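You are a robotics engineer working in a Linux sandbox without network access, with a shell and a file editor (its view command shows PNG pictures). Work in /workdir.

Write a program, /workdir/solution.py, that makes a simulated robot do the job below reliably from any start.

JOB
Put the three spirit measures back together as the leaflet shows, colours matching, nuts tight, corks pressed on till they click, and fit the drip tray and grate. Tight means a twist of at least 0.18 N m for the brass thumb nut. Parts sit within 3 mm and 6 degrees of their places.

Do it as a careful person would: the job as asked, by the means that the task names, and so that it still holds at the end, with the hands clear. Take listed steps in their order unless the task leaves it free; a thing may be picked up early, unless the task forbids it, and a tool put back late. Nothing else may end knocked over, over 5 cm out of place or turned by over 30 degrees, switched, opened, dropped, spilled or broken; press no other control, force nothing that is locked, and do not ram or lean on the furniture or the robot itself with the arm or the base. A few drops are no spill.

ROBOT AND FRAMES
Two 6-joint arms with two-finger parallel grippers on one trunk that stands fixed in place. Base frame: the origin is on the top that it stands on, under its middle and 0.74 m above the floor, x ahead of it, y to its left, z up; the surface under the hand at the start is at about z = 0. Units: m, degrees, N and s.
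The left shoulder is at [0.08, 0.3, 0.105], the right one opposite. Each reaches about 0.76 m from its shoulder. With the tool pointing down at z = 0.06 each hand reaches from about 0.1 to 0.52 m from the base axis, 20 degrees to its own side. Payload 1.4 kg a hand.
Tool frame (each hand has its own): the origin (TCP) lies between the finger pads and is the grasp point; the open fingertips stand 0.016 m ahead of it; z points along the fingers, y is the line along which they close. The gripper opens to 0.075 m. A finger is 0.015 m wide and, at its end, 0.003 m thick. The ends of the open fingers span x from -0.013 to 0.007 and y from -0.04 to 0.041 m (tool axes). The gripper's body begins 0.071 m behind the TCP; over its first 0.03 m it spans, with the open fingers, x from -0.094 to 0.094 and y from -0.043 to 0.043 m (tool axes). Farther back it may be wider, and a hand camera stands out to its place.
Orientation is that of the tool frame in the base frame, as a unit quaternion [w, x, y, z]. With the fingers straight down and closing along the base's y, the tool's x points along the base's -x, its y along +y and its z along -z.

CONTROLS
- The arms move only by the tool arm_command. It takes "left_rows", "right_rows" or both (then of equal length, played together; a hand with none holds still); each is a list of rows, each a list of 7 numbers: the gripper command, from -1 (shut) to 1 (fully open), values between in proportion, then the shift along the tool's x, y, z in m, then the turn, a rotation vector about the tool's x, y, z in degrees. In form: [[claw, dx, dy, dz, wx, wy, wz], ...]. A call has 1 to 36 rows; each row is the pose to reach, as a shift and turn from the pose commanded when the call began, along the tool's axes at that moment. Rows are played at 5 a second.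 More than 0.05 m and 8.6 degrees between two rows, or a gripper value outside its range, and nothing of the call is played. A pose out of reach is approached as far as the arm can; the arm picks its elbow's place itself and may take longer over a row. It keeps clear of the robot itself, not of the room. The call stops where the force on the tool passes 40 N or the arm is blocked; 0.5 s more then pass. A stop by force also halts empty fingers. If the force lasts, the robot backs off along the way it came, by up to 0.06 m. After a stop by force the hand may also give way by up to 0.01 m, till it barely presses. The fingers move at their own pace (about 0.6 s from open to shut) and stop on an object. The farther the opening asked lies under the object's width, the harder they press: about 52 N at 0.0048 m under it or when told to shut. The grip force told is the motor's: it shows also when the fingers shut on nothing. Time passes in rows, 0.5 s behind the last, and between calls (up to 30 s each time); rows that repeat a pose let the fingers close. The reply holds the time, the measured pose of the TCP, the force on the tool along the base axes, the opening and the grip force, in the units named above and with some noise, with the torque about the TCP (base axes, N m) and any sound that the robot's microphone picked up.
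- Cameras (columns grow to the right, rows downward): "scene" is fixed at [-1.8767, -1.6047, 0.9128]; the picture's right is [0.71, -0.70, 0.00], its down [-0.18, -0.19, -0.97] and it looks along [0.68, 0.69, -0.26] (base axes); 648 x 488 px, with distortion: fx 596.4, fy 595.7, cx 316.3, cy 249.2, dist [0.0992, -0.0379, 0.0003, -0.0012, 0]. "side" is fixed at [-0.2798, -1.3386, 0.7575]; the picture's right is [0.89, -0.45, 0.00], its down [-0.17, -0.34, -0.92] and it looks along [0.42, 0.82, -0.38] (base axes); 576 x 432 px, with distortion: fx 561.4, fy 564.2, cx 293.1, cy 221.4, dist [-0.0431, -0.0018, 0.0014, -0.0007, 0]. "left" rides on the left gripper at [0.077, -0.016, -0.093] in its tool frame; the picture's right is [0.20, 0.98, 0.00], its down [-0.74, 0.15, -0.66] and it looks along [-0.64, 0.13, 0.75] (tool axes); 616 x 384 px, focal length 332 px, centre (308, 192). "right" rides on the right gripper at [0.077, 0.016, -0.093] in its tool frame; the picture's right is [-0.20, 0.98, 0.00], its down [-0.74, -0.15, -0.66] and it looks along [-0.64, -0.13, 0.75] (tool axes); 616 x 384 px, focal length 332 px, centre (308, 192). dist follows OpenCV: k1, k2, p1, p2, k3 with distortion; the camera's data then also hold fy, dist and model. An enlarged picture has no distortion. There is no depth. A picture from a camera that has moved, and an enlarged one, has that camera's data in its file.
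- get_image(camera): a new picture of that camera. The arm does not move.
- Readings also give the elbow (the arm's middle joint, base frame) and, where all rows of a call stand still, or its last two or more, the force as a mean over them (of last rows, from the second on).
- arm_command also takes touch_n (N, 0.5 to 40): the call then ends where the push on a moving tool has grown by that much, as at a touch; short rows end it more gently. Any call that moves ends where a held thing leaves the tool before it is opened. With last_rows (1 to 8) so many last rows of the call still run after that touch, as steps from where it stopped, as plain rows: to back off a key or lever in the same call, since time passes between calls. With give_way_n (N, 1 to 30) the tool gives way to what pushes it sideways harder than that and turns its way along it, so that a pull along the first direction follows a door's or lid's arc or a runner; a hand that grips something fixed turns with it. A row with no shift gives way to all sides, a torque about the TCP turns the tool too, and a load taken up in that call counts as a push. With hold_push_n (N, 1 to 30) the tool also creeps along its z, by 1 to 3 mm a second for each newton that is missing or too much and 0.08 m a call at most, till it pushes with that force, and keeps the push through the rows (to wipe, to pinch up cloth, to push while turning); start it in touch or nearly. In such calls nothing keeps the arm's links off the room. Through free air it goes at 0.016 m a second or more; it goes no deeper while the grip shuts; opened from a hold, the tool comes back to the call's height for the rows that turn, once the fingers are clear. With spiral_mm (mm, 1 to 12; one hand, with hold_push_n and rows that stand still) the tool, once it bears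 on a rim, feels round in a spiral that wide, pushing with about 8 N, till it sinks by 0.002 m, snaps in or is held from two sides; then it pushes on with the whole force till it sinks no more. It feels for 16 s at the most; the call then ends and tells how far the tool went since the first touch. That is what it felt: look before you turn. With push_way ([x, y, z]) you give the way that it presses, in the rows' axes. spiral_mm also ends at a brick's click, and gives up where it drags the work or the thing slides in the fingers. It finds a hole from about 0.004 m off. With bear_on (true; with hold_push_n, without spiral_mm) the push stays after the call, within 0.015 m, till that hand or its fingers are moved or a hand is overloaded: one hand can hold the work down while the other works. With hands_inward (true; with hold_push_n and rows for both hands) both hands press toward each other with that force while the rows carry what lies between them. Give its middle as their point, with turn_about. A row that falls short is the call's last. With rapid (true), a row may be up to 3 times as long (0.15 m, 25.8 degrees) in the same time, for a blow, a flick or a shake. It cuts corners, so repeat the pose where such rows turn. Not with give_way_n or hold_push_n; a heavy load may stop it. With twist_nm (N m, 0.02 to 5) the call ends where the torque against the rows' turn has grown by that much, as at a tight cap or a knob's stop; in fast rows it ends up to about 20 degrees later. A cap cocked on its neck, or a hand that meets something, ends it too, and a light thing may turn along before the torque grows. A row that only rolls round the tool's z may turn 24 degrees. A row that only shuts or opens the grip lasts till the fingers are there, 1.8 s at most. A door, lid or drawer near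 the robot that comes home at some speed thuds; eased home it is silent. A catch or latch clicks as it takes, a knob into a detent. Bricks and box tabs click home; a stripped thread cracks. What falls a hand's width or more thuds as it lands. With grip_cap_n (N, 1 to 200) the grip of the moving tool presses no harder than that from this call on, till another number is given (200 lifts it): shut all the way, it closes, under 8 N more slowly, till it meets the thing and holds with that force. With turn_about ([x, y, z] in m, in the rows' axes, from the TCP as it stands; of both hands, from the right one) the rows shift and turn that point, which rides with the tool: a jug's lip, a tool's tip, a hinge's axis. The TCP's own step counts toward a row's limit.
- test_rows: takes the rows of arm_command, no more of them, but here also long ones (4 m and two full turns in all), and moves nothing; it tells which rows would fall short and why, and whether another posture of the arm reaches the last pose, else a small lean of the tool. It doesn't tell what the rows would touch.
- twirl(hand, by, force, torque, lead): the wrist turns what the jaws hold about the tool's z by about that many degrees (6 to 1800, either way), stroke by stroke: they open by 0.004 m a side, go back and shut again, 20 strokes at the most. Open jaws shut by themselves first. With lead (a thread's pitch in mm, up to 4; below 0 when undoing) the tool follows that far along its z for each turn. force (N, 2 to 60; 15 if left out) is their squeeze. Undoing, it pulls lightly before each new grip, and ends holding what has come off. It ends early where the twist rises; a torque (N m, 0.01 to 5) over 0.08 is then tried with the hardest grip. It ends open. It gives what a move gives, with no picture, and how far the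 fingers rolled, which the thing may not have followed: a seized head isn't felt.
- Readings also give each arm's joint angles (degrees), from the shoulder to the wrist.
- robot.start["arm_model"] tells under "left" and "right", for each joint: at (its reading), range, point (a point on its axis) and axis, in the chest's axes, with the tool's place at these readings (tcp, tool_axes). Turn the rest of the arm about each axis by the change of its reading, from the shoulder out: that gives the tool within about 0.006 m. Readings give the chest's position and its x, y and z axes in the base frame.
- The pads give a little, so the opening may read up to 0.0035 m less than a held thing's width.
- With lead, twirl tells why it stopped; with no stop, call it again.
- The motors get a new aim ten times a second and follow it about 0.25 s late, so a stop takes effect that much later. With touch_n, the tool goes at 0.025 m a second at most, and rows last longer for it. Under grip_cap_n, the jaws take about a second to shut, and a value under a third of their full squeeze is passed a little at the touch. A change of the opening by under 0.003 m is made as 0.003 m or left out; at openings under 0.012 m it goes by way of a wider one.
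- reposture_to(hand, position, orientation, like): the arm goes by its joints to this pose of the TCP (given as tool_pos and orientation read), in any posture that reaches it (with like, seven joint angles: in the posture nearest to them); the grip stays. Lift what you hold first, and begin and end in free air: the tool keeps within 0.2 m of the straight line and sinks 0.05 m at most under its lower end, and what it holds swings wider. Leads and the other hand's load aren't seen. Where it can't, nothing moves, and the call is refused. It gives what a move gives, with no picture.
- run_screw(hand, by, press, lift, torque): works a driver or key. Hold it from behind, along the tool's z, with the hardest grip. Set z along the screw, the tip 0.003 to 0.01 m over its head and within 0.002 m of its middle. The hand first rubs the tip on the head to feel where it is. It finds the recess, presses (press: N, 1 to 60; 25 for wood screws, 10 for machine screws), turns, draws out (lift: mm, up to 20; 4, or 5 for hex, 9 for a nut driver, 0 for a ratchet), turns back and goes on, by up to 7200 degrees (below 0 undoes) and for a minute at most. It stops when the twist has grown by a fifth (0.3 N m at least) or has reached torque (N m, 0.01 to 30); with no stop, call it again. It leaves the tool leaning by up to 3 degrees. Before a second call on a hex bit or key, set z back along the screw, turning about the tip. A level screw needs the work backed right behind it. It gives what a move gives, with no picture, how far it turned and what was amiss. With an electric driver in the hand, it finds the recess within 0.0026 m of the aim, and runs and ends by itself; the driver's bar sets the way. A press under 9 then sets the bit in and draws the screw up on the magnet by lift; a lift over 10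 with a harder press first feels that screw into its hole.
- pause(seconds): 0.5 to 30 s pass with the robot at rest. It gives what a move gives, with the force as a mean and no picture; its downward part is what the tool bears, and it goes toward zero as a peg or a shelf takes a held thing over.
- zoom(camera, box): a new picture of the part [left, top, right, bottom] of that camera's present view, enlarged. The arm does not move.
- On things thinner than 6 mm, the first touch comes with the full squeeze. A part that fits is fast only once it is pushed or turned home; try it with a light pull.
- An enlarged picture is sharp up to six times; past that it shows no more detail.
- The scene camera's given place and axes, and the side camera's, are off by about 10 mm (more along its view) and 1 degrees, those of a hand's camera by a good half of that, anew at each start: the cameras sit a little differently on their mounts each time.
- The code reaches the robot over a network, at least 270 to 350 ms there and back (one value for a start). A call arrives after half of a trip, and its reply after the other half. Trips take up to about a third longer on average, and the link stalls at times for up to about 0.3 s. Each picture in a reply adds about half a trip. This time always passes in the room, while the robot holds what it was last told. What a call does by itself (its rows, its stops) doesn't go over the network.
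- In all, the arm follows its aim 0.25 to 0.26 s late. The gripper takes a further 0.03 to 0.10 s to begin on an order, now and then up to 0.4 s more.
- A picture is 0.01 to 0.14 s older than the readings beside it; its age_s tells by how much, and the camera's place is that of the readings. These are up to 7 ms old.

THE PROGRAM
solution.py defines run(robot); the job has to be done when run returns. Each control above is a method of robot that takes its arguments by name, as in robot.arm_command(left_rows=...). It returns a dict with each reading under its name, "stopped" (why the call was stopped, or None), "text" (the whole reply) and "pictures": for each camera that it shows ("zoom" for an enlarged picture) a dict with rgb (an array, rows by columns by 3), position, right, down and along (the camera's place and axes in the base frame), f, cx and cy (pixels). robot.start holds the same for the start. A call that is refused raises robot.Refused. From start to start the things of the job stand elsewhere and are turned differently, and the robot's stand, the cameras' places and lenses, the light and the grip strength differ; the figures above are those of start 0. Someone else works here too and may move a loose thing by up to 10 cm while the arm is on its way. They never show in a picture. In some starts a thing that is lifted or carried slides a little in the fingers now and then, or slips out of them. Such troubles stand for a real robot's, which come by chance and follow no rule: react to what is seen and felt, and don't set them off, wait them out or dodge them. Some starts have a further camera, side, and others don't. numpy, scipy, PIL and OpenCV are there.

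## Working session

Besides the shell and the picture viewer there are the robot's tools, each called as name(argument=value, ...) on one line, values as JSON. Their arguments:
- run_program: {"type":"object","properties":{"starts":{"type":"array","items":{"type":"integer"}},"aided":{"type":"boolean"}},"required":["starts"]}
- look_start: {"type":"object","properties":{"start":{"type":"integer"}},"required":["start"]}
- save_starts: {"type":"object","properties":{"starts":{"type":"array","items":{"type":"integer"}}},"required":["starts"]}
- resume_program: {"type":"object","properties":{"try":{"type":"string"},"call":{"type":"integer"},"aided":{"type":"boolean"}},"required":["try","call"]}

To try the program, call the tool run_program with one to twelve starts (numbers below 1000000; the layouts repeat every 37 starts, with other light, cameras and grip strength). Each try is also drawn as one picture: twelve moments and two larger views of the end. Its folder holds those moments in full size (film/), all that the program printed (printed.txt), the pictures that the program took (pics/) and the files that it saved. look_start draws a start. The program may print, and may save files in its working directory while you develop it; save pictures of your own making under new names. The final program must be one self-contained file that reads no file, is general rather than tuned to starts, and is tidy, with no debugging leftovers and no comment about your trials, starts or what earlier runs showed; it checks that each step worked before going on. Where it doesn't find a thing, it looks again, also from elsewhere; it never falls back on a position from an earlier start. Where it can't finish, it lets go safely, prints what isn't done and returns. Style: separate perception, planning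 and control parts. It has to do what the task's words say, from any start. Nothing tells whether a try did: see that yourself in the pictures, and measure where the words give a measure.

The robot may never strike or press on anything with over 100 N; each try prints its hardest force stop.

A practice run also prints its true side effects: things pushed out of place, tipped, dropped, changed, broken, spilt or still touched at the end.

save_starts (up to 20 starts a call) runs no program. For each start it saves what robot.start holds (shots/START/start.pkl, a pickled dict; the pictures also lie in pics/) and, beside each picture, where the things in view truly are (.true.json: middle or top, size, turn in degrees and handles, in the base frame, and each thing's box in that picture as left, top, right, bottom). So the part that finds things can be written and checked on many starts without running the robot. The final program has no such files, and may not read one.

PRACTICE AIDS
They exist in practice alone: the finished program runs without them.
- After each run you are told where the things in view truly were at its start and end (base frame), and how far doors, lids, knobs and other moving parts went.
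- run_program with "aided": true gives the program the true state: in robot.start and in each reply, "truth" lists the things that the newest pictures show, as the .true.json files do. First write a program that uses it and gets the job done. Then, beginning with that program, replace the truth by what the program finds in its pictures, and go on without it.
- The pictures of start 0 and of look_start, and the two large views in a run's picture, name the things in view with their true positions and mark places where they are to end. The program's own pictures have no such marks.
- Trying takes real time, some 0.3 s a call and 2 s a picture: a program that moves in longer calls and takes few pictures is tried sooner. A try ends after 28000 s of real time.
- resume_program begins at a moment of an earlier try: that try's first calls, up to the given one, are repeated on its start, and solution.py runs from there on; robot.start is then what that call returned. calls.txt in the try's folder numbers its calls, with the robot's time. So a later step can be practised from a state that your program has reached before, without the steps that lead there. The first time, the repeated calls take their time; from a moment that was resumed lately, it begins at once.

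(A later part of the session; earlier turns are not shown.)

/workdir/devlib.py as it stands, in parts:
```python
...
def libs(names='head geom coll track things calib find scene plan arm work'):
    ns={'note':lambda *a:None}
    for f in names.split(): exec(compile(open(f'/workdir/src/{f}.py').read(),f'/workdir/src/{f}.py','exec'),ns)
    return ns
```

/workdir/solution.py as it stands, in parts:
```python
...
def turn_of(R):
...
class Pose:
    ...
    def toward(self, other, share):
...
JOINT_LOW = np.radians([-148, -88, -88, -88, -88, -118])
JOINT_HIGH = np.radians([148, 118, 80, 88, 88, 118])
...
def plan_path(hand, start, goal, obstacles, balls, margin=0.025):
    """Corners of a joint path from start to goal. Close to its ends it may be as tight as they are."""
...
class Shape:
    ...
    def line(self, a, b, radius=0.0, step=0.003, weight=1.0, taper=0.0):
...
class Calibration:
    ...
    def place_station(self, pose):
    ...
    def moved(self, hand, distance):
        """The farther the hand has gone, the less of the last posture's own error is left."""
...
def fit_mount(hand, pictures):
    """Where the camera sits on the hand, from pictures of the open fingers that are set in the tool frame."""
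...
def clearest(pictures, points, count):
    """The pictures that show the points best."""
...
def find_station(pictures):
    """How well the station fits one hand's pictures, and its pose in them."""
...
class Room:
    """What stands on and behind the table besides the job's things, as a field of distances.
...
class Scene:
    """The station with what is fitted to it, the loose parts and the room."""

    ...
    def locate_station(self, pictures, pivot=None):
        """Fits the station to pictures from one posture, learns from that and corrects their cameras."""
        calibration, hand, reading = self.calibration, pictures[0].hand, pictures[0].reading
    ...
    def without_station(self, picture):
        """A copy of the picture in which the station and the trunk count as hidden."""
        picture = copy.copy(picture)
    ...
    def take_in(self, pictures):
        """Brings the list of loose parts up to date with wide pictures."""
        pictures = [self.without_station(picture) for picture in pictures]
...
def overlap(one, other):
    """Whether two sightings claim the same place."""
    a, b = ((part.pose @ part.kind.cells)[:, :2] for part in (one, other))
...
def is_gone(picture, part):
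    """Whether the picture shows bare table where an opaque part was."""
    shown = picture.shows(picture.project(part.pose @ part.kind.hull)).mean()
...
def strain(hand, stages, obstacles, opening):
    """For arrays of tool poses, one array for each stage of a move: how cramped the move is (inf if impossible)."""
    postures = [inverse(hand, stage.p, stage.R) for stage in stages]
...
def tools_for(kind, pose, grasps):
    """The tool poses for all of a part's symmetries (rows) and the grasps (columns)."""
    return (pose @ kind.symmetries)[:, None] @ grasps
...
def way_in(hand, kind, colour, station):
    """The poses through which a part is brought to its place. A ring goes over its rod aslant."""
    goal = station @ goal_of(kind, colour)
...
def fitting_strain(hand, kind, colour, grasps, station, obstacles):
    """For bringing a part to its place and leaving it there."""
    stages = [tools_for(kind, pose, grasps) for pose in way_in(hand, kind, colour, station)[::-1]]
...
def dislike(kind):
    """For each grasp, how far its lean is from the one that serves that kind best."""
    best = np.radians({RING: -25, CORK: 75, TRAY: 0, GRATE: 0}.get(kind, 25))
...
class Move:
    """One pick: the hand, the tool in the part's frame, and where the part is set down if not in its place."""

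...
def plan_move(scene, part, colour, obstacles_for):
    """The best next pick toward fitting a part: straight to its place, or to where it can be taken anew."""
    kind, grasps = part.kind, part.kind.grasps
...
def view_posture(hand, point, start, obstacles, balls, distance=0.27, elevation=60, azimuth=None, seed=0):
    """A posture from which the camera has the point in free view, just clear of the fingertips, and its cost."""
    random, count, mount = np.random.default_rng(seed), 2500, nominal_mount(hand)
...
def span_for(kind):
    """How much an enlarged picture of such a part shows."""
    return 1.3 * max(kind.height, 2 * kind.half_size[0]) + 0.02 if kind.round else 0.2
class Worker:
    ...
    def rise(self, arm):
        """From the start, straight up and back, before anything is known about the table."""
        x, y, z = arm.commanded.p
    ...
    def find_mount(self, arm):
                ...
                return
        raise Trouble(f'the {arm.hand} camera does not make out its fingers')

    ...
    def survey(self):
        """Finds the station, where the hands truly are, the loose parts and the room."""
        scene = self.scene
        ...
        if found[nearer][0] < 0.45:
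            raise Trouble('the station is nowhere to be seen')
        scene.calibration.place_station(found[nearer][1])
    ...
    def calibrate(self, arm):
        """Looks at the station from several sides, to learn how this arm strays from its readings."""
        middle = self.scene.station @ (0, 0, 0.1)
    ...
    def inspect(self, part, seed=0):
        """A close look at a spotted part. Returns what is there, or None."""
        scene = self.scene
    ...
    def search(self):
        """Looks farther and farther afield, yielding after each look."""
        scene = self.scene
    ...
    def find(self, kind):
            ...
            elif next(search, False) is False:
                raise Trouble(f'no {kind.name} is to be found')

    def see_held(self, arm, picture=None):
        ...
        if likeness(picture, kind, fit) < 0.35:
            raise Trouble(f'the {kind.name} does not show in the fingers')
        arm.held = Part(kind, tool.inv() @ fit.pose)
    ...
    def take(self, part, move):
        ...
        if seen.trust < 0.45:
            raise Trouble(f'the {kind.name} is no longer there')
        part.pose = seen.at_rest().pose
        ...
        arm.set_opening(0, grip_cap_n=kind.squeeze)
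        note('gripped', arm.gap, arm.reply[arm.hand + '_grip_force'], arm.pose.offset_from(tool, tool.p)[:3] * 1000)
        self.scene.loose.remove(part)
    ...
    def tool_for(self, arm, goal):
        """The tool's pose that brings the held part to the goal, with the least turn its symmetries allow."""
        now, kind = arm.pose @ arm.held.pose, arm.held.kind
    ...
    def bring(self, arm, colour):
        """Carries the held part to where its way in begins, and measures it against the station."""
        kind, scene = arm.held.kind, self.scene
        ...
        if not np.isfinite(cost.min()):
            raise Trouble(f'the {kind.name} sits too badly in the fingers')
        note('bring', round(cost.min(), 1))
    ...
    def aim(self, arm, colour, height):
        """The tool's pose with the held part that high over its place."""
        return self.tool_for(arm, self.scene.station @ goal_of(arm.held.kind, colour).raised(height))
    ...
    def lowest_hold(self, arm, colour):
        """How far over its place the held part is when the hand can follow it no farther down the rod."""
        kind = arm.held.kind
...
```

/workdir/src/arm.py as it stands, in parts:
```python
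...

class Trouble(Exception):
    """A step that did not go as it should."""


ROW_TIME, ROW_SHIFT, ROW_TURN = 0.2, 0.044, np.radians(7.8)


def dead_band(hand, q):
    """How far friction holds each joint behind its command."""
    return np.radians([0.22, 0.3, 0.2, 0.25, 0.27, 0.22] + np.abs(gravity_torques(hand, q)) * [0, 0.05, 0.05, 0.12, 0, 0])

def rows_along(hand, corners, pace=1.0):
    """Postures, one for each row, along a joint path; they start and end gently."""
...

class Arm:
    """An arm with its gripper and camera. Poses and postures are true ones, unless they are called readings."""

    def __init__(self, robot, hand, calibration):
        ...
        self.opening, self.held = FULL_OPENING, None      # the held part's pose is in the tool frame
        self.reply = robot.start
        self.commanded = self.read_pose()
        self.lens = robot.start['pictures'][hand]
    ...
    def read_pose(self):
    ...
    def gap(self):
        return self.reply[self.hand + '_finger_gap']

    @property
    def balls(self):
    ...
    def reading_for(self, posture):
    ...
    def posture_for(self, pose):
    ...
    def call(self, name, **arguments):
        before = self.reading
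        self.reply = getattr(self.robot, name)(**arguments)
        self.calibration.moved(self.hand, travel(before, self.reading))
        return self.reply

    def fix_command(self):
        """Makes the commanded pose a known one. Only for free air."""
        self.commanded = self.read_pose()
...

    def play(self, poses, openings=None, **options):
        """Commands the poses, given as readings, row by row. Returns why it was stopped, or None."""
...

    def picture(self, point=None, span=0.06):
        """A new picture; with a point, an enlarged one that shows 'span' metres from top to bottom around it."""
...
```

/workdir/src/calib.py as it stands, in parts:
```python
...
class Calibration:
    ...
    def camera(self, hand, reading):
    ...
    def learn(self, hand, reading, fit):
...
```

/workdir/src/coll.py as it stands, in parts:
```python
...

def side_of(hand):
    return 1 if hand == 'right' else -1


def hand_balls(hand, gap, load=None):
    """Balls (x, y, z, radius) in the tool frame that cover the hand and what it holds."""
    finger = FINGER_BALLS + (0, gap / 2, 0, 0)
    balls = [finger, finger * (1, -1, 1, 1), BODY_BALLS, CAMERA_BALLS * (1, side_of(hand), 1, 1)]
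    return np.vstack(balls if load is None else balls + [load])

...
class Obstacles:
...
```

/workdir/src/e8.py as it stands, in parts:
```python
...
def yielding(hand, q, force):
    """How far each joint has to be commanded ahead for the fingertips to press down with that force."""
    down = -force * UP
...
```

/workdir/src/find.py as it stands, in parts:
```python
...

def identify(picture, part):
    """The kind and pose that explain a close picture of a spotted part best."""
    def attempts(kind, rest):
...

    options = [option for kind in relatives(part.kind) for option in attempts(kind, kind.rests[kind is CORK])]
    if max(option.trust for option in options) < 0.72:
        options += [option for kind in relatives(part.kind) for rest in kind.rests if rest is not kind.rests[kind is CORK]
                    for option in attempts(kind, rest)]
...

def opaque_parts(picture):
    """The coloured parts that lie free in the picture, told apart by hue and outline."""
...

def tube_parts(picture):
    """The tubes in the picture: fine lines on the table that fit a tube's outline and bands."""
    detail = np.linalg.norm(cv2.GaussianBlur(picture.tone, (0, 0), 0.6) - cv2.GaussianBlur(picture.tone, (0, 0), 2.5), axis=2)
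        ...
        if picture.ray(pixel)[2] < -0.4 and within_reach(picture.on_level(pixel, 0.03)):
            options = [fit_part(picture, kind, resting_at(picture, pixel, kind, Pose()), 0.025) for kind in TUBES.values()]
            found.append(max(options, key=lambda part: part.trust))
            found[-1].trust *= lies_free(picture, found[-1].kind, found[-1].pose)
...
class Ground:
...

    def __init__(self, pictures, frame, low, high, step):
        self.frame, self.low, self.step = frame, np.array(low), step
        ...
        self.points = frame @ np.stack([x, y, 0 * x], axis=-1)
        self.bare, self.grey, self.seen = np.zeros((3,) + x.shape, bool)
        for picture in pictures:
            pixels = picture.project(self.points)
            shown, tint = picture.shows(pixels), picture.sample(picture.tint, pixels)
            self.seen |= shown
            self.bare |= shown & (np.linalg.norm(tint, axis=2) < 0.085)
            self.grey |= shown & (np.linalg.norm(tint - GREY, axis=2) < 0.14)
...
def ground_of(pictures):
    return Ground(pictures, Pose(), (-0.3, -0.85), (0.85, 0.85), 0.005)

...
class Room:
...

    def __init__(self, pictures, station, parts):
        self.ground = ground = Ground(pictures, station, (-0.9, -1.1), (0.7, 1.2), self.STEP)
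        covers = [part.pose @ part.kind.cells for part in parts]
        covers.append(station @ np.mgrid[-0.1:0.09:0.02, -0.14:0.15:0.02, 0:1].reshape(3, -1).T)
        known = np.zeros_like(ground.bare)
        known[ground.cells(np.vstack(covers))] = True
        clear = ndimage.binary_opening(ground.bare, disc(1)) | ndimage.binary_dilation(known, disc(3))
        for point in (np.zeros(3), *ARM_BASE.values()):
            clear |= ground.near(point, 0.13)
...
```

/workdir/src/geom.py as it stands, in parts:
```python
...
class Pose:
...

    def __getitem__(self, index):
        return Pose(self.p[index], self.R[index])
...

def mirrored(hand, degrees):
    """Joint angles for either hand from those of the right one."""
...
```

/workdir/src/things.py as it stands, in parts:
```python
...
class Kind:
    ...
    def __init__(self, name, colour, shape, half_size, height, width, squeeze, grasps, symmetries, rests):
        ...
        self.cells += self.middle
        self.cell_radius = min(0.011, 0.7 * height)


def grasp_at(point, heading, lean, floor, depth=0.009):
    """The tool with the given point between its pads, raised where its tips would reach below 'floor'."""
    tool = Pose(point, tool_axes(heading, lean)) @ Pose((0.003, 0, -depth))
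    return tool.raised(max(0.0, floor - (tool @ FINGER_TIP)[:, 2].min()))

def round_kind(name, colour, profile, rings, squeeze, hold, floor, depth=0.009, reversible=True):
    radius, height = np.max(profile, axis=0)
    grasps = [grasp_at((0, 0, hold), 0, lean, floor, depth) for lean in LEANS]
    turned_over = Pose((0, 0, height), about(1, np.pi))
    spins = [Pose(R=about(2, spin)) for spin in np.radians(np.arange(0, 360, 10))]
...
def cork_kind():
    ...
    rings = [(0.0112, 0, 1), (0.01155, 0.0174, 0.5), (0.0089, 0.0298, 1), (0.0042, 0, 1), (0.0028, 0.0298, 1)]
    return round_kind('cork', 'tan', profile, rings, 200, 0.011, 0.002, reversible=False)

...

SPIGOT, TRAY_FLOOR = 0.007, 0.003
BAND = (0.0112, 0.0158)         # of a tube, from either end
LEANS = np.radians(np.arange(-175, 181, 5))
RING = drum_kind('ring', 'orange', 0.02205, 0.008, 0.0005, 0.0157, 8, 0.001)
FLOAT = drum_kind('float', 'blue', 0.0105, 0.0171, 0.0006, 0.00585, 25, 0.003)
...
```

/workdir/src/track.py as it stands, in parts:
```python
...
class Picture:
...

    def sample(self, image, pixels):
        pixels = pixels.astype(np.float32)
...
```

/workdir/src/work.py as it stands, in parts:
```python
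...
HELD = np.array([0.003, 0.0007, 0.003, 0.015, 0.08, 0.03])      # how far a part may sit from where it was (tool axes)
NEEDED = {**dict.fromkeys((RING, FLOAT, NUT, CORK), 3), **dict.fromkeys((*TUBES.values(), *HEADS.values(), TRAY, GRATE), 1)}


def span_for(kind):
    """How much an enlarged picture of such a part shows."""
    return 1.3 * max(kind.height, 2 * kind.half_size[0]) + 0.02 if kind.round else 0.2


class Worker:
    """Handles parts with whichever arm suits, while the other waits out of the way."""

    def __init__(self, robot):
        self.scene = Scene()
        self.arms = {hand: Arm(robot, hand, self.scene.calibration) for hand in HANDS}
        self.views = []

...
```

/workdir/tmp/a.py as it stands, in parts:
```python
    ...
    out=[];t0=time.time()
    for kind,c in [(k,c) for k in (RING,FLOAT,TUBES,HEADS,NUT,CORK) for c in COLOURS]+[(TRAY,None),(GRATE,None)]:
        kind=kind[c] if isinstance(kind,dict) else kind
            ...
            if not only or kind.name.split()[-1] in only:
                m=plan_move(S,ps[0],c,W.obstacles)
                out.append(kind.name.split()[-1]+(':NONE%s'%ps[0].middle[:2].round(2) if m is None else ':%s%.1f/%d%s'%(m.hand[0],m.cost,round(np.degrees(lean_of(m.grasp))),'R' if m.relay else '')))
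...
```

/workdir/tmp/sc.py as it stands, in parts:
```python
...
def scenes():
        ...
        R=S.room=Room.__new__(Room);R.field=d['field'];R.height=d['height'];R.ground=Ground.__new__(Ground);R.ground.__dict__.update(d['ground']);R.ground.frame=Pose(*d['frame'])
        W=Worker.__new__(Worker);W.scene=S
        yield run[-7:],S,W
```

```bash
cd /workdir; cp -r src tmp/src_v1; python3 - <<'E'
import re
def sub(f,a,b,n=1):
    s=open(f'src/{f}.py').read(); assert s.count(a)>=1,(f,a); open(f'src/{f}.py','w').write(s.replace(a,b) if n==0 else s.replace(a,b,n))
# geometry
sub('geom','''    def __getitem__(self, index):''','''    def __len__(self):
        return len(self.p)

    def __getitem__(self, index):''')
sub('geom','''def mirrored(hand, degrees):''','''def side_of(hand):
    return 1 if hand == 'right' else -1


def other_than(hand):
    return HANDS[hand == 'left']


def mirrored(hand, degrees):''')
sub('coll','''def side_of(hand):
    return 1 if hand == 'right' else -1


''','')
# things
sub('things','''        self.cell_radius = min(0.011, 0.7 * height)
''','''        self.cell_radius = min(0.011, 0.7 * height)

    def width_in(self, grasp):
        """How wide the part is between the fingers, for a tool pose in its frame or an array of them."""
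        return np.where(np.abs(grasp.R[..., 2, 1]) > 0.7, self.height, self.width)
''')
sub('things','''depth=0.009, reversible=True):
    radius, height = np.max(profile, axis=0)
    grasps = [grasp_at((0, 0, hold), 0, lean, floor, depth) for lean in LEANS]
''','''depth=0.009, reversible=True, more_grasps=()):
    radius, height = np.max(profile, axis=0)
    grasps = [grasp_at((0, 0, hold), 0, lean, floor, depth) for lean in LEANS] + list(more_grasps)
''')
sub('things','''    return round_kind('cork', 'tan', profile, rings, 200, 0.011, 0.002, reversible=False)''',
'''    by_ends = [Pose((0, 0, 0.0149), about(0, turn)) @ Pose((0.003, 0, -0.009)) for turn in (np.pi / 2, -np.pi / 2)]
    return round_kind('cork', 'tan', profile, rings, 200, 0.011, 0.002, reversible=False, more_grasps=by_ends)''')
sub('things','''SPIGOT, TRAY_FLOOR = 0.007, 0.003
''','''SPIGOT, TRAY_FLOOR = 0.007, 0.003
NUT_REST, CORK_GAP = 0.008, 0.0053      # a loose nut over its head; a pressed cork over its nut
PITCH = 0.00125
''')
s=open('src/things.py').read()
s+='''NEEDED = {**dict.fromkeys((RING, FLOAT, NUT, CORK), 3), **dict.fromkeys((*TUBES.values(), *HEADS.values(), TRAY, GRATE), 1)}

# The leaflet's steps. A place is the colour of a rod, or the front of the station.
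STEPS = [(kinds[colour] if isinstance(kinds, dict) else kinds, colour)
         for kinds in (RING, FLOAT, TUBES, HEADS, NUT, CORK) for colour in COLOURS] + [(TRAY, 'front'), (GRATE, 'front')]


def goal_of(kind, place):
    """Where a part belongs, in the station's frame."""
    if not kind.round:
        return Pose((TRAY_X, 0, PLATE_HIGH[2] + TRAY_FLOOR * (kind is GRATE)))
    stack = [RING, TUBES[place], HEADS[place], NUT, CORK]
    feet = np.cumsum([BEAM_HIGH[2], RING.height, stack[1].height - SPIGOT, stack[2].height, NUT.height + CORK_GAP])
    return Pose((0, ROD_Y[place], SEAT_TOP if kind is FLOAT else feet[stack.index(kind)]))
'''
open('src/things.py','w').write(s)
# find
sub('find','''    def __init__(self, pictures, frame, low, high, step):''','''    def __init__(self, frame, low, high, step):''')
sub('find','''        self.bare, self.grey, self.seen = np.zeros((3,) + x.shape, bool)
        for picture in pictures:
            pixels = picture.project(self.points)
            shown, tint = picture.shows(pixels), picture.sample(picture.tint, pixels)
            self.seen |= shown
''','''        self.bare, self.grey = np.zeros((2,) + x.shape, bool)

    def take_in(self, pictures):
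        for picture in pictures:
            pixels = picture.project(self.points)
            shown, tint = picture.shows(pixels), picture.sample(picture.tint, pixels)
''')
sub('find','''    return Ground(pictures, Pose(), (-0.3, -0.85), (0.85, 0.85), 0.005)''','''    ground = Ground(Pose(), (-0.3, -0.85), (0.85, 0.85), 0.005)
    ground.take_in(pictures)
    return ground''')
sub('find','''    def __init__(self, pictures, station, parts):
        self.ground = ground = Ground(pictures, station, (-0.9, -1.1), (0.7, 1.2), self.STEP)
        covers = [part.pose @ part.kind.cells for part in parts]
        covers.append(station @ np.mgrid[-0.1:0.09:0.02, -0.14:0.15:0.02, 0:1].reshape(3, -1).T)
        known = np.zeros_like(ground.bare)
        known[ground.cells(np.vstack(covers))] = True
        clear = ndimage.binary_opening(ground.bare, disc(1)) | ndimage.binary_dilation(known, disc(3))
''','''    def __init__(self, station):
        self.ground = Ground(station, (-0.9, -1.1), (0.7, 1.2), self.STEP)
        self.known, self.height, self.field = np.zeros_like(self.ground.bare), None, None
        self.known[self.ground.cells(station @ np.mgrid[-0.1:0.09:0.02, -0.14:0.15:0.02, 0:1].reshape(3, -1).T)] = True

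    def take_in(self, pictures, parts):
        ground = self.ground
        ground.take_in(pictures)
        for part in parts:
            self.known[ground.cells(part.pose @ part.kind.cells)] = True
        clear = ndimage.binary_opening(ground.bare, disc(1)) | ndimage.binary_dilation(self.known, disc(3))
''')
sub('find','''def tube_parts(picture):
    """The tubes in the picture: fine lines on the table that fit a tube's outline and bands."""''','''def tube_parts(picture, kinds, toppled):
    """The tubes of those kinds in the picture: fine lines on the table that fit a tube's outline and bands."""''')
sub('find','''            options = [fit_part(picture, kind, resting_at(picture, pixel, kind, Pose()), 0.025) for kind in TUBES.values()]
''','''            options = [fit_part(picture, kind, resting_at(picture, pixel, kind, Pose()), 0.025) for kind in kinds]
            options += [fit_part(picture, kind, resting_at(picture, pixel, kind, kind.rests[1], yaw), 0.03, turns=range(-25, 26, 10))
                        for kind in kinds if toppled for yaw in np.arange(3) * np.pi / 3]
''')
sub('find','''def identify(picture, part):
    """The kind and pose that explain a close picture of a spotted part best."""''','''def identify(picture, part, kinds):
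    """Of those kinds, the one that explains a close picture of a spotted part best, with its pose."""''')
sub('find','''for kind in relatives(part.kind) for option''','''for kind in kinds for option''')
sub('find','''for kind in relatives(part.kind) for rest''','''for kind in kinds for rest''')
sub('find','''def opaque_parts(picture):''','''def seek_over(picture, kind, goal, highest):
    """The part that has been left at its goal, or hangs over it, up to so high and perhaps askew."""
    spread = [0.003, 0.003, 0.01, 0.2, 0.2, 0.05] if kind.round else [0.01, 0.01, 0.006, 0.1, 0.05, 0.05]
    options = []
    for height in np.arange(0, highest, 0.012):
        level = goal.raised(height)
        middle = level @ kind.middle
        askew = [level.nudged(np.r_[0, 0, 0, tilt * np.cos(way), tilt * np.sin(way), 0], middle)
                 for tilt in (0.2, 0.4) for way in np.arange(8) * np.pi / 4]
        for starts in ([level], askew if kind.round else turned_about(level, middle, range(-8, 9, 2))):
            fit = fit_shape([picture], kind.shape, level, spread, middle, 0.008 if kind.round else 0.02, starts, 0.0012)
            options.append(Part(kind, fit.pose, likeness(picture, kind, fit)))
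    return max(options, key=lambda part: part.trust)


def opaque_parts(picture):''')
sub('track','''    def sample(self, image, pixels):''','''    def without(self, *bodies, grow=0.0):
        """A copy in which these convex bodies count as hidden as well."""
        picture = copy.copy(self)
        picture.blocked = self.blocked.copy()
        for corners in bodies:
            picture.block(corners, grow)
        return picture

    def sample(self, image, pixels):''')
E
cat > src/scene.py <<'E'


# ---------------------------------------------------------------- perception: what is where

KIT_RADIUS = 0.64           # farther from the station, things belong to other jobs


def overlap(one, other):
    """Whether two sightings claim the same place."""
    if one.kind.round and other.kind.round:
        return np.linalg.norm((one.middle - other.middle)[:2]) < 0.03
    a, b = ((part.pose @ part.kind.cells)[:, :2] for part in (one, other))
    return np.linalg.norm(a[:, None] - b, axis=2).min() < 0.008


def is_gone(picture, part):
    """Whether the picture shows bare table where an opaque part was."""
    shown = picture.shows(picture.project(part.pose @ part.kind.hull)).mean()
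    if part.kind in TUBES.values() or shown < (1 if part.kind.round else 0.5):
        return False
    return bare_mask(picture)[outline_mask(picture, part.kind, part.pose, 0.004)].mean() > 0.95


class Scene:
    """The station with what is fitted to it, the loose parts and the room."""

    def __init__(self):
        self.calibration = Calibration()
        self.fitted = []                # kind, place
        self.loose = []
        self.dismissed = []             # sightings that a close look did not bear out
        self.fallen = set()             # kinds that may lie toppled
        self.room = None

    @property
    def station(self):
        return self.calibration.station

    def goal(self, kind, place):
        return self.station @ goal_of(kind, place)

    def station_shape(self):
        shape = base_shape()
        for kind, place in self.fitted:
            shape.include(kind.shape, goal_of(kind, place).p, weight=0.35)
        return shape

    def locate_station(self, pictures, pivot=None):
        """Fits the station to pictures from one posture, learns from that and corrects their cameras."""
        calibration, hand, reading = self.calibration, pictures[0].hand, pictures[0].reading
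        pivot = self.station @ (0, 0, 0.1) if pivot is None else pivot
        spread, shape = calibration.spread(hand, reading, pivot), self.station_shape()
        doubt = np.sqrt(np.diag(spread))
        turns = (0, -3, 3, -6, 6) if doubt[5] > 0.025 else (0,)
        fit = fit_shape(pictures, shape, self.station, spread, pivot, min(0.08, 3 * doubt[:3].max() + 0.002),
                        turned_about(self.station, pivot, turns), np.clip(doubt[:3].max(), 0.0015, 0.006))
        found = fit.support > (0.5 if doubt[:3].max() > 0.005 else 0.45) and fit.count > 40
        note('  station', hand, 'doubt', doubt[:3] * 1000, 'shift', fit.pose.offset_from(self.station, pivot) * np.repeat((1000, 57.3), 3), round(fit.support, 2), fit.count)
        if found:
            calibration.learn(hand, reading, fit)
            self.correct(pictures)
        return found

    def correct(self, pictures):
        for picture in pictures:
            picture.camera = self.calibration.camera(picture.hand, picture.reading)

    def on_station(self, point):
        local = (self.station.inv() @ point)[:2]
        return (local > PLATE_LOW[:2]).all() and (local < PLATE_HIGH[:2]).all()

    def without_station(self, picture):
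        """A copy of the picture in which the station and the trunk count as hidden."""
        rods = [corners_of((-0.005, y - 0.005, 0.07), (0.005, y + 0.005, ROD_TOP[colour])) for colour, y in ROD_Y.items()]
        bodies = [corners_of(PLATE_LOW, PLATE_HIGH), corners_of(BEAM_LOW, BEAM_HIGH), *rods]
        bodies += [goal_of(kind, place) @ kind.hull for kind, place in self.fitted]
        return picture.without(corners_of((-0.035, -0.035, 0), (0.035, 0.035, 0.1)), *(self.station @ body for body in bodies))

    def missing(self, kinds):
        """Those of the kinds of which not all parts are fitted or have been seen from near."""
        known = [kind for kind, _ in self.fitted] + [part.kind for part in self.loose if part.sure]
        return [kind for kind in kinds if known.count(kind) < NEEDED[kind]]

    def sightings_in(self, pictures):
        tubes, found = self.missing(TUBES.values()), []
        for picture in pictures:
            for part in opaque_parts(picture) + (tube_parts(picture, tubes, self.fallen & set(tubes)) if tubes else []):
                part.trust *= min(1.0, 0.4 / np.linalg.norm(part.middle - picture.camera.p))
                found.append(part)
        for hand in {picture.hand for picture in pictures if self.missing((TRAY, GRATE))}:
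            found += long_parts([picture for picture in pictures if picture.hand == hand])
        return [part.at_rest() for part in found
                if not self.on_station(part.middle) and np.linalg.norm(part.middle - self.station.p) < KIT_RADIUS
                and not any(overlap(part, other) and other.kind in relatives(part.kind) for other in self.dismissed)]

    def take_in(self, pictures):
        """Brings the list of loose parts up to date with wide pictures."""
        pictures = [self.without_station(picture) for picture in pictures]
        self.loose = [part for part in self.loose if not any(is_gone(picture, part) for picture in pictures)]
        fresh = []
        for part in sorted(self.sightings_in(pictures), key=lambda part: -part.trust):
            same = [other for other in self.loose if other.sure and overlap(part, other)]
            if not same and not any(overlap(part, other) for other in fresh):
                fresh.append(part)
        self.loose = fresh + [part for part in self.loose if not any(overlap(part, other) for other in fresh)]

    def candidates(self, kind):
        """The loose parts that are or may be of this kind, the likeliest first."""
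        parts = [part for part in self.loose if part.kind is kind or part.kind in relatives(kind) and not part.sure]
        return sorted(parts, key=lambda part: (part.kind is not kind, 0.5 * np.linalg.norm(part.middle - self.station.p) - part.trust))

    def misfit(self, part, place):
        """How far a part is from its place: sideways and in height (m), and how much it is tilted (radians)."""
        goal = self.goal(part.kind, place)
        reach = np.array([[0, 0, 0]] if part.kind.round else [[0, 0.1, 0], [0, -0.1, 0]]) + part.kind.middle
        ends = goal.inv() @ (part.pose @ reach)
        ends = ends[np.argsort(-ends[:, 1])] - reach
        return np.linalg.norm(ends[:, :2], axis=1).max(), ends[np.abs(ends[:, 2]).argmax(), 2], np.arccos(part.pose.R[2, 2].clip(-1, 1))

    def sits_right(self, part, place):
        """Whether a part is in its place; a nut or a cork may still have to be driven home."""
        aside, over, tilt = self.misfit(part, place)
        spare = 0.009 if part.kind in (NUT, CORK) else 0.0
        return aside < 0.0032 and -0.004 < over < 0.003 + spare and tilt < np.radians(9 if spare else 6)
E
cat > src/plan.py <<'E'


# ---------------------------------------------------------------- planning: grasps, strokes and views

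PARKED = (-40, -35, 5, 84, 0, 0)
FINGER_ROOM, RELEASE_ROOM, STAND_OFF, LIFT = 0.016, 0.012, 0.055, 0.05
MOST_STRAIN, RELAY_COST = 12, 2.5
STROKE_STEP = np.radians(2.5)
STIFFNESS = np.array([80, 80, 80, 10, 10, 10.0])        # of the joints (N m per radian)


def obstacles_in(scene, hand, without=None, bare=None):
    """All that is in an arm's way while the other is parked, but for one loose part and for what is at one place."""
    obstacles, station, other = Obstacles(scene.room), scene.station, other_than(hand)
    centres, radii = arm_balls(other, mirrored(other, PARKED)[None], hand_balls(other, FULL_OPENING)[::4])
    obstacles.balls = np.vstack([obstacles.balls, np.c_[centres[0], radii + 0.02]])
    obstacles.add_post(*ARM_BASE[other][:2], 0.05, 0.15)
    if scene.room is None:
        return obstacles
    obstacles.add_box(station, np.subtract(PLATE_LOW, (0, 0, 0.01)), (*PLATE_HIGH[:2], PLATE_HIGH[2] if bare == 'front' else RIB_TOP))
    obstacles.add_box(station, (*BEAM_LOW[:2], 0), BEAM_HIGH)
    for colour, y in ROD_Y.items():
        obstacles.add_box(station, (-0.052, y - 0.004, 0.046), (0, y + 0.004, 0.066))
        obstacles.add_post(*(station @ (0, y, 0))[:2], 0.004 * (colour != bare), ROD_TOP[colour])
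        obstacles.add_post(*(station @ (0, y, 0))[:2], SEAT_RADIUS * (colour != bare), SEAT_TOP)
    fitted = [Part(kind, scene.goal(kind, place)) for kind, place in scene.fitted if place != bare]
    for part in fitted + [part for part in scene.loose if part is not without]:
        kind = part.kind
        if kind.round and part.upright:
            obstacles.add_post(*part.middle[:2], kind.half_size[0], part.middle[2] + kind.height / 2)
        else:
            obstacles.add_box(part.pose, (*-kind.half_size, 0), (*kind.half_size, kind.height))
    return obstacles


def backed(tool, distance):
    return tool @ Pose((0, 0, -distance))


def strain(hand, stages, obstacles, openings):
    """For arrays of tool poses, one array for each stage of a move: how cramped the move is (inf if impossible)."""
    postures = [inverse(hand, stage.p, stage.R) for stage in stages]
    room = np.min([np.fmin(joint_room(q), np.degrees(q[..., 2]) + 72) for q in postures], axis=0)
    level = np.abs(stages[0].R[..., 2, 1]) < 0.1
    gap = np.where((room > 0) & level, 1.0, 0.0)
    for opening, q in itertools.product(np.unique(openings), postures):
        live = (gap > 0) & (openings == opening)
        if live.any():
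            gap[live] = np.minimum(gap[live], obstacles.clearance(hand, q[live], hand_balls(hand, opening), 0.02))
    return np.where(gap > 0, (0.008 / gap.clip(1e-4)) ** 2 + (7 / room.clip(0.1)) ** 2, np.inf)


def tools_for(kind, pose, grasps):
    """The tool poses for all of a part's symmetries (rows) and the grasps (columns)."""
    return (pose @ kind.symmetries)[:, None] @ grasps


def table_strain(hand, kind, pose, grasps, obstacles):
    """For taking a part from where it lies or setting it down there."""
    tools = tools_for(kind, pose, grasps)
    cost = strain(hand, [tools, backed(tools, STAND_OFF), tools.raised(LIFT)], obstacles, kind.width_in(grasps) + FINGER_ROOM)
    lowest = np.minimum(*((tools @ Pose(corner)).p[..., 2] for corner in FINGER_TIP)) - (pose @ kind.hull)[:, 2].min()
    return np.where(lowest > 0.0005, cost, np.inf)


def rims_of(kind, place):
    """The heights over its place at which a part can catch on the way down, each with the height it goes on to."""
    foot = goal_of(kind, place).p[2]
    if not kind.round:
        return [(RIB_TOP - foot if kind is TRAY else TRAY.height - TRAY_FLOOR, 0.0)]
    top, seat = ROD_TOP[place] - foot, SEAT_TOP - foot
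    if kind in TUBES.values():
        return [(seat + FLOAT.height, seat + 0.007), (seat, 0.0)]
    if kind in HEADS.values():
        return [(top, SPIGOT + 0.007), (SPIGOT, 0.0)]
    return [{RING: (seat, 0.002), FLOAT: (top, 0.003), NUT: (top, NUT_REST), CORK: (top, 0.001)}[kind]]


def way_in(hand, kind, place, station):
    """The poses through which a part is brought to its place. A ring goes over its rod aslant."""
    goal = station @ goal_of(kind, place)
    if not kind.round:
        over = rims_of(kind, place)[0][0] + 0.006
        return [goal @ Pose(offset) for offset in ((-0.016, 0, 0.07), (-0.016, 0, over), (0, 0, over), (0, 0, 0))]
    top = ROD_TOP[place] - goal.p[2]
    if kind is RING:
        aslant = turn_by(0.42 * unit(np.cross(goal.p - ARM_BASE[hand], UP)))
        return [Pose(goal.p + (top + 0.02) * UP, aslant @ goal.R), goal.raised(top - 0.05), goal.raised(0.005)]
    return [goal.raised(top + 0.014), goal.raised(max(0.0, top - 0.06) if kind is FLOAT else 0.0)]


def fitting_strain(hand, kind, place, grasps, station, obstacles):
    """For bringing a part to its place and leaving it there."""
    stages = [tools_for(kind, pose, grasps) for pose in way_in(hand, kind, place, station)[::-1]]
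    return strain(hand, stages + [backed(stages[0], 0.04)], obstacles, kind.width + (0.01 if kind.round else 0.006))


def lean_of(grasps):
    return np.arctan2(-grasps.R[..., 2, 0], -grasps.R[..., 2, 2])


def dislike(kind):
    """For each grasp, how far its lean is from the one that serves that kind best."""
    best = np.radians({RING: -25, CORK: 75, TRAY: 0, GRATE: 0}.get(kind, 25))
    return 0.6 * (1 - np.exp(-(wrap(lean_of(kind.grasps) - best) / 0.4) ** 2))


class Move:
    """One pick: the hand, the tool in the part's frame, and where the part is set down if not in its place."""

    def __init__(self, cost, hand, grasp, relay=None):
        self.cost, self.hand, self.grasp, self.relay = cost, hand, grasp, relay


def best_move(hand, kind, taking, leaving, relay=None, extra=0.0):
    total = sum(np.where(cost < MOST_STRAIN, cost, np.inf).min(0) for cost in (taking, leaving)) + dislike(kind)
    grasp = total.argmin()
    return Move(total[grasp] + extra, hand, kind.symmetries[taking[:, grasp].argmin()] @ kind.grasps[grasp], relay)


def free_poses(scene, kind, obstacles, rests, count=8):
    """Ways to lay a part between the arms, where there is bare table with room round it."""
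    points = np.mgrid[0.12:0.52:0.02, -0.34:0.35:0.02, 0.02:0.03].reshape(3, -1).T
    ground = scene.room.ground
    room = obstacles.distance(points * (1, 1, 0.3)).clip(None, 0.08) - kind.half_size.min()
    merit = room - 0.12 * np.linalg.norm((points[:, :2] - (0.3, 0)) * (0.6, 1), axis=1)
    merit[(room < 0.02) | ~ndimage.binary_closing(ground.bare, disc(3))[ground.cells(points)]] = -np.inf
    ways = ways_to_rest(kind) if kind.round else [(kind.rests[0], yaw) for yaw in np.arange(6) * np.pi / 6]
    poses = []
    for _ in range(count):
        if np.isfinite(merit.max()):
            spot = points[merit.argmax()]
            poses += [resting(rest, spot, yaw) for rest, yaw in ways if any(rest is wanted for wanted in rests)]
            merit[np.linalg.norm(points - spot, axis=1) < 0.06] = -np.inf
    return [pose for pose in poses if obstacles.distance(pose @ kind.hull + 0.005 * UP).min() > 0.012]


def plan_move(scene, part, place):
    """The best next pick toward fitting a part: straight to its place, or to where it can be taken anew."""
    kind, grasps, loose = part.kind, part.kind.grasps, part in scene.loose
    table = {hand: obstacles_in(scene, hand, part, None if loose else place) for hand in HANDS}
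    lying = part.pose if scene.on_station(part.middle) else part.pose.raised(-(part.pose @ kind.hull)[:, 2].min())
    taking = {hand: table_strain(hand, kind, lying, grasps, table[hand]) for hand in HANDS}
    fitting = {hand: fitting_strain(hand, kind, place, grasps, scene.station, obstacles_in(scene, hand, part, place))
               for hand in HANDS}
    moves = [best_move(hand, kind, taking[hand], fitting[hand]) for hand in HANDS]
    able = [hand for hand in HANDS if taking[hand].min() < MOST_STRAIN]
    if loose and able and min(move.cost for move in moves) > RELAY_COST + 1:
        rests = kind.rests[:1] if kind is not CORK and part.pose.R[2, 2] > 0.7 else kind.rests
        for pose in free_poses(scene, kind, table[able[0]], rests):
            there = {hand: table_strain(hand, kind, pose, grasps, table[hand]) for hand in HANDS}
            onward = min(best_move(hand, kind, there[hand], fitting[hand]).cost for hand in HANDS)
            onward = min(onward, 30 + 10 * np.linalg.norm(pose.p - scene.station.p))
            moves += [best_move(hand, kind, taking[hand], there[hand], pose, onward + RELAY_COST) for hand in able]
    best = min(moves, key=lambda move: move.cost)
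    return best if np.isfinite(best.cost) else None


def plan_laying(hand, held, poses, obstacles):
    """The tool's pose that lays the held part in the handiest of these poses, or None."""
    kind, grasp = held.kind, Pose.stack([held.pose.inv()])
    options = []
    for pose in poses:
        tools = tools_for(kind, pose, grasp)[:, 0]
        cost = strain(hand, [tools, backed(tools, 0.045), tools.raised(LIFT)], obstacles, kind.width_in(grasp) + RELEASE_ROOM)
        options.append((cost.min(), tools[cost.argmin()]))
    cost, tool = min(options, key=lambda option: option[0], default=(np.inf, None))
    return tool if np.isfinite(cost) else None


def plan_stroke(scene, place):
    """The hand that can turn a nut farthest at one go, and its tool's poses on the way, in the nut's frame."""
    goal, options = scene.goal(NUT, place), []
    for hand, lean in itertools.product(HANDS, np.radians([35, 40, 45, 50])):
        turns = heading_of(goal.R.T @ (goal.p - ARM_BASE[hand])) + STROKE_STEP * np.arange(44, -45, -1)
        grasps = Pose(np.zeros((len(turns), 3)), about(2, turns)) @ grasp_at((0, 0, 0), 0, lean, 0)
        stages = [(goal @ grasps).raised(height) for height in (0.003, 0.012)]
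        runs, count = ndimage.label(strain(hand, stages, obstacles_in(scene, hand, bare=place), NUT.width + RELEASE_ROOM) < 2)
        options += [(np.sum(runs == run) - 5 * lean, hand, grasps[runs == run]) for run in range(1, count + 1)]
    return max(options, key=lambda option: option[0], default=(0, None, []))[1:]


def yielding(hand, q, force):
    """How far each joint has to be commanded ahead for the fingertips to press down with that force."""
    down = -force * UP
    return jacobian(hand, q).T @ np.r_[down, np.cross(forward(hand, q).R @ FINGER_TIP[0], down)] / STIFFNESS


def plan_press(scene, place):
    """The hand that presses a cork home best, and its tool's pose with the fingertips at the cork's foot."""
    goal, options = scene.goal(CORK, place), []
    for hand in HANDS:
        turn, lean = np.radians(np.mgrid[-60:61:10, 10:61:2.5].reshape(2, -1))
        tools = Pose(np.tile(goal.p, (len(lean), 1)), tool_axes(heading_of(goal.p - ARM_BASE[hand]) + turn, lean))
        tools = tools @ Pose(-FINGER_TIP[0])
        stages = [tools.raised(CORK.height + height) for height in (-0.004, 0.025)]
        cost = strain(hand, stages, obstacles_in(scene, hand, bare=place), 0.004)
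        for i in np.flatnonzero(cost < MOST_STRAIN):
            q = inverse(hand, stages[0].p[i], tools.R[i])
            ahead = yielding(hand, q, 25)
            options.append((cost[i] + 6 * np.abs(ahead).max() + max(0, -joint_room(q + ahead)) / 2, hand, goal.inv() @ tools[i]))
    return min(options, key=lambda option: option[0], default=(0, None, None))[1:]


def plan_retreat(hand, tool, obstacles, balls, distance):
    """The tool's pose that far back or up, whichever leaves the arm more room on the way, or None."""
    options = []
    for upward in (0, 0.5, 1):
        way = unit(upward * UP - (1 - upward) * tool.R[:, 2]) * distance
        q = inverse(hand, tool.p + way * np.linspace(0.25, 1, 4)[:, None], tool.R)
        if (joint_room(q) > 0).all():
            options.append((obstacles.clearance(hand, q, balls, 0.02).clip(None, 0.006).mean() - 0.001 * upward, tool.shifted(way)))
    return max(options, key=lambda option: option[0], default=(0, None))[1]


def view_posture(hand, point, start, obstacles, balls, distance=0.27, elevation=60, azimuth=None, seed=0):
    """A posture from which the camera has the point in free view, just clear of the fingertips, and its cost."""
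    random, count, mount = np.random.default_rng(seed), 2500, nominal_mount(hand)
    around = random.uniform(-np.pi, np.pi, count) if azimuth is None else azimuth + random.normal(size=count) * 0.25
    up = np.radians(elevation + 12 * random.normal(size=count)).clip(0.3, 1.5)
    scale = np.exp(0.15 * random.normal(size=count))
    eyes = point + (distance * scale)[:, None] * np.c_[np.cos(around) * np.cos(up), np.sin(around) * np.cos(up), np.sin(up)]
    R = (about(2, around) @ about(1, -np.pi / 2 - up) @ about(2, random.uniform(-np.pi, np.pi, count))
         @ turn_between(unit([0, -0.18, 1]), UP) @ mount.R.T)
    q = inverse(hand, eyes - R @ mount.p, R)
    cost = ((up - np.radians(elevation)) / 0.3) ** 2 + (np.log(scale) / 0.2) ** 2 + 2 * travel(start, q)
    if azimuth is not None:
        cost += (wrap(around - azimuth) / 0.3) ** 2
    order = np.argsort(np.where((joint_room(q) > 5) & (q[:, 2] > -1.1), cost, np.inf))[:200]
    order = order[(joint_room(q[order]) > 5) & (obstacles.clearance(hand, q[order], balls) > 0.035)]
    if not len(order):
        return None, np.inf
    rays = point + unit(eyes[order] - point)[:, None] * np.arange(0.06, distance - 0.03, 0.015)[:, None]
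    cost = cost[order] + 6 * (1 - obstacles.distance(rays).min(1) / 0.025).clip(0, 1.5)
    return q[order[cost.argmin()]], cost.min()
E
```

```text
(no output)
```

```bash
cd /workdir; python3 - <<'E'
s=open('src/arm.py').read()
def sub(a,b):
    global s
    assert s.count(a)==1,a; s=s.replace(a,b)
sub('''class Trouble(Exception):
    """A step that did not go as it should."""


ROW_TIME, ROW_SHIFT, ROW_TURN = 0.2, 0.044, np.radians(7.8)
''','''ROW_TIME, ROW_SHIFT, ROW_TURN = 0.2, 0.044, np.radians(7.8)


class Trouble(Exception):
    """A step that did not go as it should."""
''')
sub('''class Arm:
''','''def in_short_steps(start, poses):
    """The poses, with more put between those that lie too far apart for one row."""
    rows = []
    for before, pose in zip([start, *poses], poses):
        step = pose.offset_from(before, before.p)
        count = int(max(np.linalg.norm(step[:3]) / ROW_SHIFT, np.linalg.norm(step[3:]) / ROW_TURN) / 1.08) + 1
        rows += [before.toward(pose, (i + 1) / count) for i in range(count)]
    return rows


class Arm:
''')
sub('''        self.reply = robot.start
''','''        self.reply, self.heard = robot.start, ''
''')
sub('''    @property
    def balls(self):''','''    @property
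    def force(self):
        return np.array(self.reply[self.hand + '_contact_force'])

    @property
    def twist(self):
        """The torque against a clockwise turn, seen from above."""
        return self.reply[self.hand + '_wrist_torque'][2]

    @property
    def carried(self):
        """The held part where it is now."""
        return Part(self.held.kind, self.pose @ self.held.pose)

    @property
    def balls(self):''')
sub('''        self.reply = getattr(self.robot, name)(**arguments)
''','''        try:
            self.reply = getattr(self.robot, name)(**arguments)
        except self.robot.Refused as refusal:
            raise Trouble(f'a call was refused: {refusal}') from refusal
        self.heard += str(self.reply.get('heard', ''))
''')
sub('''        return self.reply

    def fix_command''','''
    def fix_command''')
a=s.index('    def play('); b=s.index('    def picture(')
s=s[:a]+'''    def play(self, poses, **options):
        """Commands the poses, given as readings, row by row. Tells whether a touch or twist that was asked for ended it."""
        poses = in_short_steps(self.commanded, poses)
        for first in range(0, len(poses), 36):
            batch = [self.commanded.inv() @ pose for pose in poses[first:first + 36]]
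            rows = [[2 * self.opening / FULL_OPENING - 1, *pose.p, *np.degrees(turn_of(pose.R))] for pose in batch]
            self.call('arm_command', **{self.hand + '_rows': np.array(rows).tolist()}, **options)
            why = self.reply['stopped'] or ('out of reach' if 'out of reach' in self.reply['text'] else None)
            self.commanded = self.read_pose() if why else poses[first + len(batch) - 1]
            if why and 'left the tool' not in why and options.keys() & {'touch_n', 'twist_nm'}:
                return True
            if why:
                raise Trouble(f'the {self.hand} arm was held up: {why}')
        return False

    def follow(self, corners, pace=1.0):
        """Moves by the joints from the present command through the postures."""
        start = inverse(self.hand, self.commanded.p, self.commanded.R)
        start = start if joint_room(start) > -1 else self.reading
        corners = np.array([start] + [self.reading_for(q) for q in corners])
        self.play([forward(self.hand, q) for q in rows_along(self.hand, corners, pace)])

    def go(self, posture, obstacles, opening=None):
        """Moves round the obstacles; the fingers are at the narrower of the two openings on the way."""
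        if opening is not None and opening < self.opening - 0.002:
            self.set_opening(opening)
        balls = self.balls if opening is None else hand_balls(self.hand, opening)
        path = plan_path(self.hand, self.posture, posture, obstacles, balls)
        if path is None:
            raise Trouble(f'the {self.hand} arm has no free way')
        rows = len(path)
        self.follow(path[1:])
        if opening is not None and opening > self.opening + 0.002:
            self.set_opening(opening)

    def trace(self, poses, **options):
        """Passes through the poses, one a row, with each joint commanded ahead by its friction."""
        postures = np.array([self.reading] + [self.reading_for(self.posture_for(pose)) for pose in poses])
        lead, commands = np.nan_to_num(inverse(self.hand, self.commanded.p, self.commanded.R) - postures[0]), []
        for before, q in zip(postures, postures[1:]):
            band = dead_band(self.hand, q)
            lead = np.clip(lead + 4 * (q - before), -band, band)
            commands.append(forward(self.hand, np.clip(q + lead, JOINT_LOW, JOINT_HIGH)))
        return self.play(commands, **options)

    def slide(self, goal, speed=0.06, **options):
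        """Moves the tool in a straight line."""
        start = self.pose
        way = goal.offset_from(start, start.p)
        count = int(max(np.linalg.norm(way[:3]) / (speed * ROW_TIME), np.linalg.norm(way[3:]) / 0.08)) + 1
        shares = np.arange(1, count + 1) / count
        return self.trace([start.toward(goal, share) for share in np.r_[shares[:-1], 1 - 0.25 / count, 1]], **options)

    def settle(self, goal, tolerance=0.0007, tries=5):
        """Nudges the command until the tool, or what it holds, rests at the goal or meets something; height counts half."""
        force, lever = self.force, 0.12 if self.held and not self.held.kind.round else 0.03
        for _ in range(tries):
            pivot = self.carried.pose.p if self.held else self.pose.p
            miss = goal.offset_from(self.pose, pivot)
            if np.linalg.norm(miss * (1, 1, 0.5, lever, lever, lever)) < tolerance or np.linalg.norm(self.force - force) > 12:
                break
            self.play([self.commanded.nudged(0.85 * miss, pivot + self.commanded.p - self.pose.p)])

    def relax(self):
        """Stops pressing on whatever the tool touches."""
        self.play([self.read_pose()])

    def set_opening(self, opening, **options):
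        self.opening = float(np.clip(opening, 0, FULL_OPENING))
        self.play([self.commanded], **options)

'''+s[b:]
s=s.replace('''        """Moves round the obstacles; the fingers are at the narrower of the two openings on the way."""
        if opening is not None and opening < self.opening - 0.002:
            self.set_opening(opening)
        balls = self.balls if opening is None else hand_balls(self.hand, opening)
        path = plan_path(self.hand, self.posture, posture, obstacles, balls)
        if path is None:
            raise Trouble(f'the {self.hand} arm has no free way')
        rows = len(path)
        self.follow(path[1:])
        if opening is not None and opening > self.opening + 0.002:
            self.set_opening(opening)
''','''        """Moves round the obstacles to the posture, where the fingers are to have that opening."""
        wanted = self.opening if opening is None else opening
        if wanted < self.opening - 0.002:
            self.set_opening(wanted)
        path = plan_path(self.hand, self.posture, posture, obstacles, self.balls)
        if path is None:
            raise Trouble(f'the {self.hand} arm has no free way')
        self.follow(path[1:])
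        if wanted > self.opening + 0.002:
            self.set_opening(wanted)
''')
open('src/arm.py','w').write(s)
E
cat > src/look.py <<'E'


# ---------------------------------------------------------------- control: moving and looking

SURVEY = [(yaw, -25, -3, 84, 40, 105) for yaw in (-20, 10, 40, 80, -55, -95, -135)]
REAR_SURVEY = [(yaw, -25, -3, 84, -40, -105) for yaw in (-100, -142)] + [(115, -32, 0, 84, 40, 105), (125, -40, 12, 84, -20, -80)]
PADS = np.array([-0.003, 0.0, 0.009])       # where the fingers hold a part (tool frame)
HELD = np.array([0.003, 0.0007, 0.003, 0.015, 0.08, 0.03])      # how far a part may sit from where it was (tool axes)


def span_for(kind):
    """How much an enlarged picture of such a part shows."""
    return 1.3 * max(kind.height, 2 * kind.half_size[0]) + 0.02 if kind.round else 0.2


class Scout:
    """Moves and looks with one arm at a time, while the other waits out of the way."""

    def __init__(self, robot):
        self.scene = Scene()
        self.arms = {hand: Arm(robot, hand, self.scene.calibration) for hand in HANDS}
        self.arm = self.arms['left']

    def obstacles(self, **exceptions):
        return obstacles_in(self.scene, self.arm.hand, **exceptions)

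    def park(self):
        parked = mirrored(self.arm.hand, PARKED)
        if travel(self.arm.posture, parked) > 0.03:
            self.arm.go(parked, self.obstacles())

    def use(self, hand):
        if hand != self.arm.hand:
            self.park()
            self.arm = self.arms[hand]
        return self.arm

    def retreat(self, distance=0.045, **exceptions):
        arm = self.arm
        tool = plan_retreat(arm.hand, arm.pose, self.obstacles(**exceptions), arm.balls, distance)
        if tool is not None:
            arm.slide(tool, 0.1)

    @staticmethod
    def rise(arm):
        """From the start, straight up and back, before anything is known about the table."""
        x, y, z = arm.commanded.p
        arm.play([Pose((x - 0.0008 * lean, y, max(z, 0.13 + 0.0046 * lean)), tool_axes(0, np.radians(lean)))
                  for lean in (1, 6, 11, 16, 22, 28, 34, 40)])
        arm.fix_command()
        arm.follow([mirrored(arm.hand, PARKED)])

    def find_mount(self):
        arm = self.arm
        for posture in SURVEY[:3]:
            arm.follow([mirrored(arm.hand, posture)])
            picture = arm.picture(arm.pose @ (0, 0, 0.005), 0.065)
            picture.camera, picture.blocked[:] = nominal_mount(arm.hand), 0
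            mount = fit_mount(arm.hand, [picture])
            if mount is not None:
                self.scene.calibration.mounts[arm.hand] = mount
                return
        raise Trouble(f'the {arm.hand} camera does not make out its fingers')

    def sweep(self, postures):
        """Wide pictures from those of the postures that can be reached."""
        arm, pictures = self.arm, []
        for posture in postures:
            obstacles, posture = self.obstacles(), mirrored(arm.hand, posture)
            if obstacles.clearance(arm.hand, posture, hand_balls(arm.hand, 0))[0] > 0.02:
                arm.go(posture, obstacles, 0)
                pictures.append(arm.picture())
        return pictures

    def survey(self):
        """Finds the station, where the hands truly are, the loose parts and the room."""
        scene, views = self.scene, {}
        for arm in self.arms.values():
            self.rise(arm)
        for hand in HANDS:
            self.use(hand)
            self.find_mount()
            views[hand] = self.sweep(SURVEY)
        found = {hand: find_station(views[hand]) for hand in HANDS}
        nearer, farther = sorted(HANDS, key=lambda hand: -found[hand][0])
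        if found[nearer][0] < 0.45:
            raise Trouble('the station is nowhere to be seen')
        scene.calibration.place_station(found[nearer][1])
        for hand in (nearer, farther):
            for view in clearest(views[hand], scene.station @ corners_of(BEAM_LOW, BEAM_HIGH), 2):
                scene.calibration.moved(hand, 0.1)
                scene.correct([view])
                scene.locate_station([view])
        views = views[nearer] + views[farther]
        scene.correct(views)
        scene.take_in(views)
        scene.room = Room(scene.station)
        scene.room.take_in(views, scene.loose)
        for hand in HANDS[::-1]:
            self.use(hand)
            self.calibrate()

    def view_from(self, point, distance, elevation, turn):
        """Brings the camera to see a point from that far and high, turned so far from the arm's side, if it can."""
        arm, obstacles = self.arm, self.obstacles()
        posture, _ = view_posture(arm.hand, point, arm.posture, obstacles, hand_balls(arm.hand, FULL_OPENING), distance,
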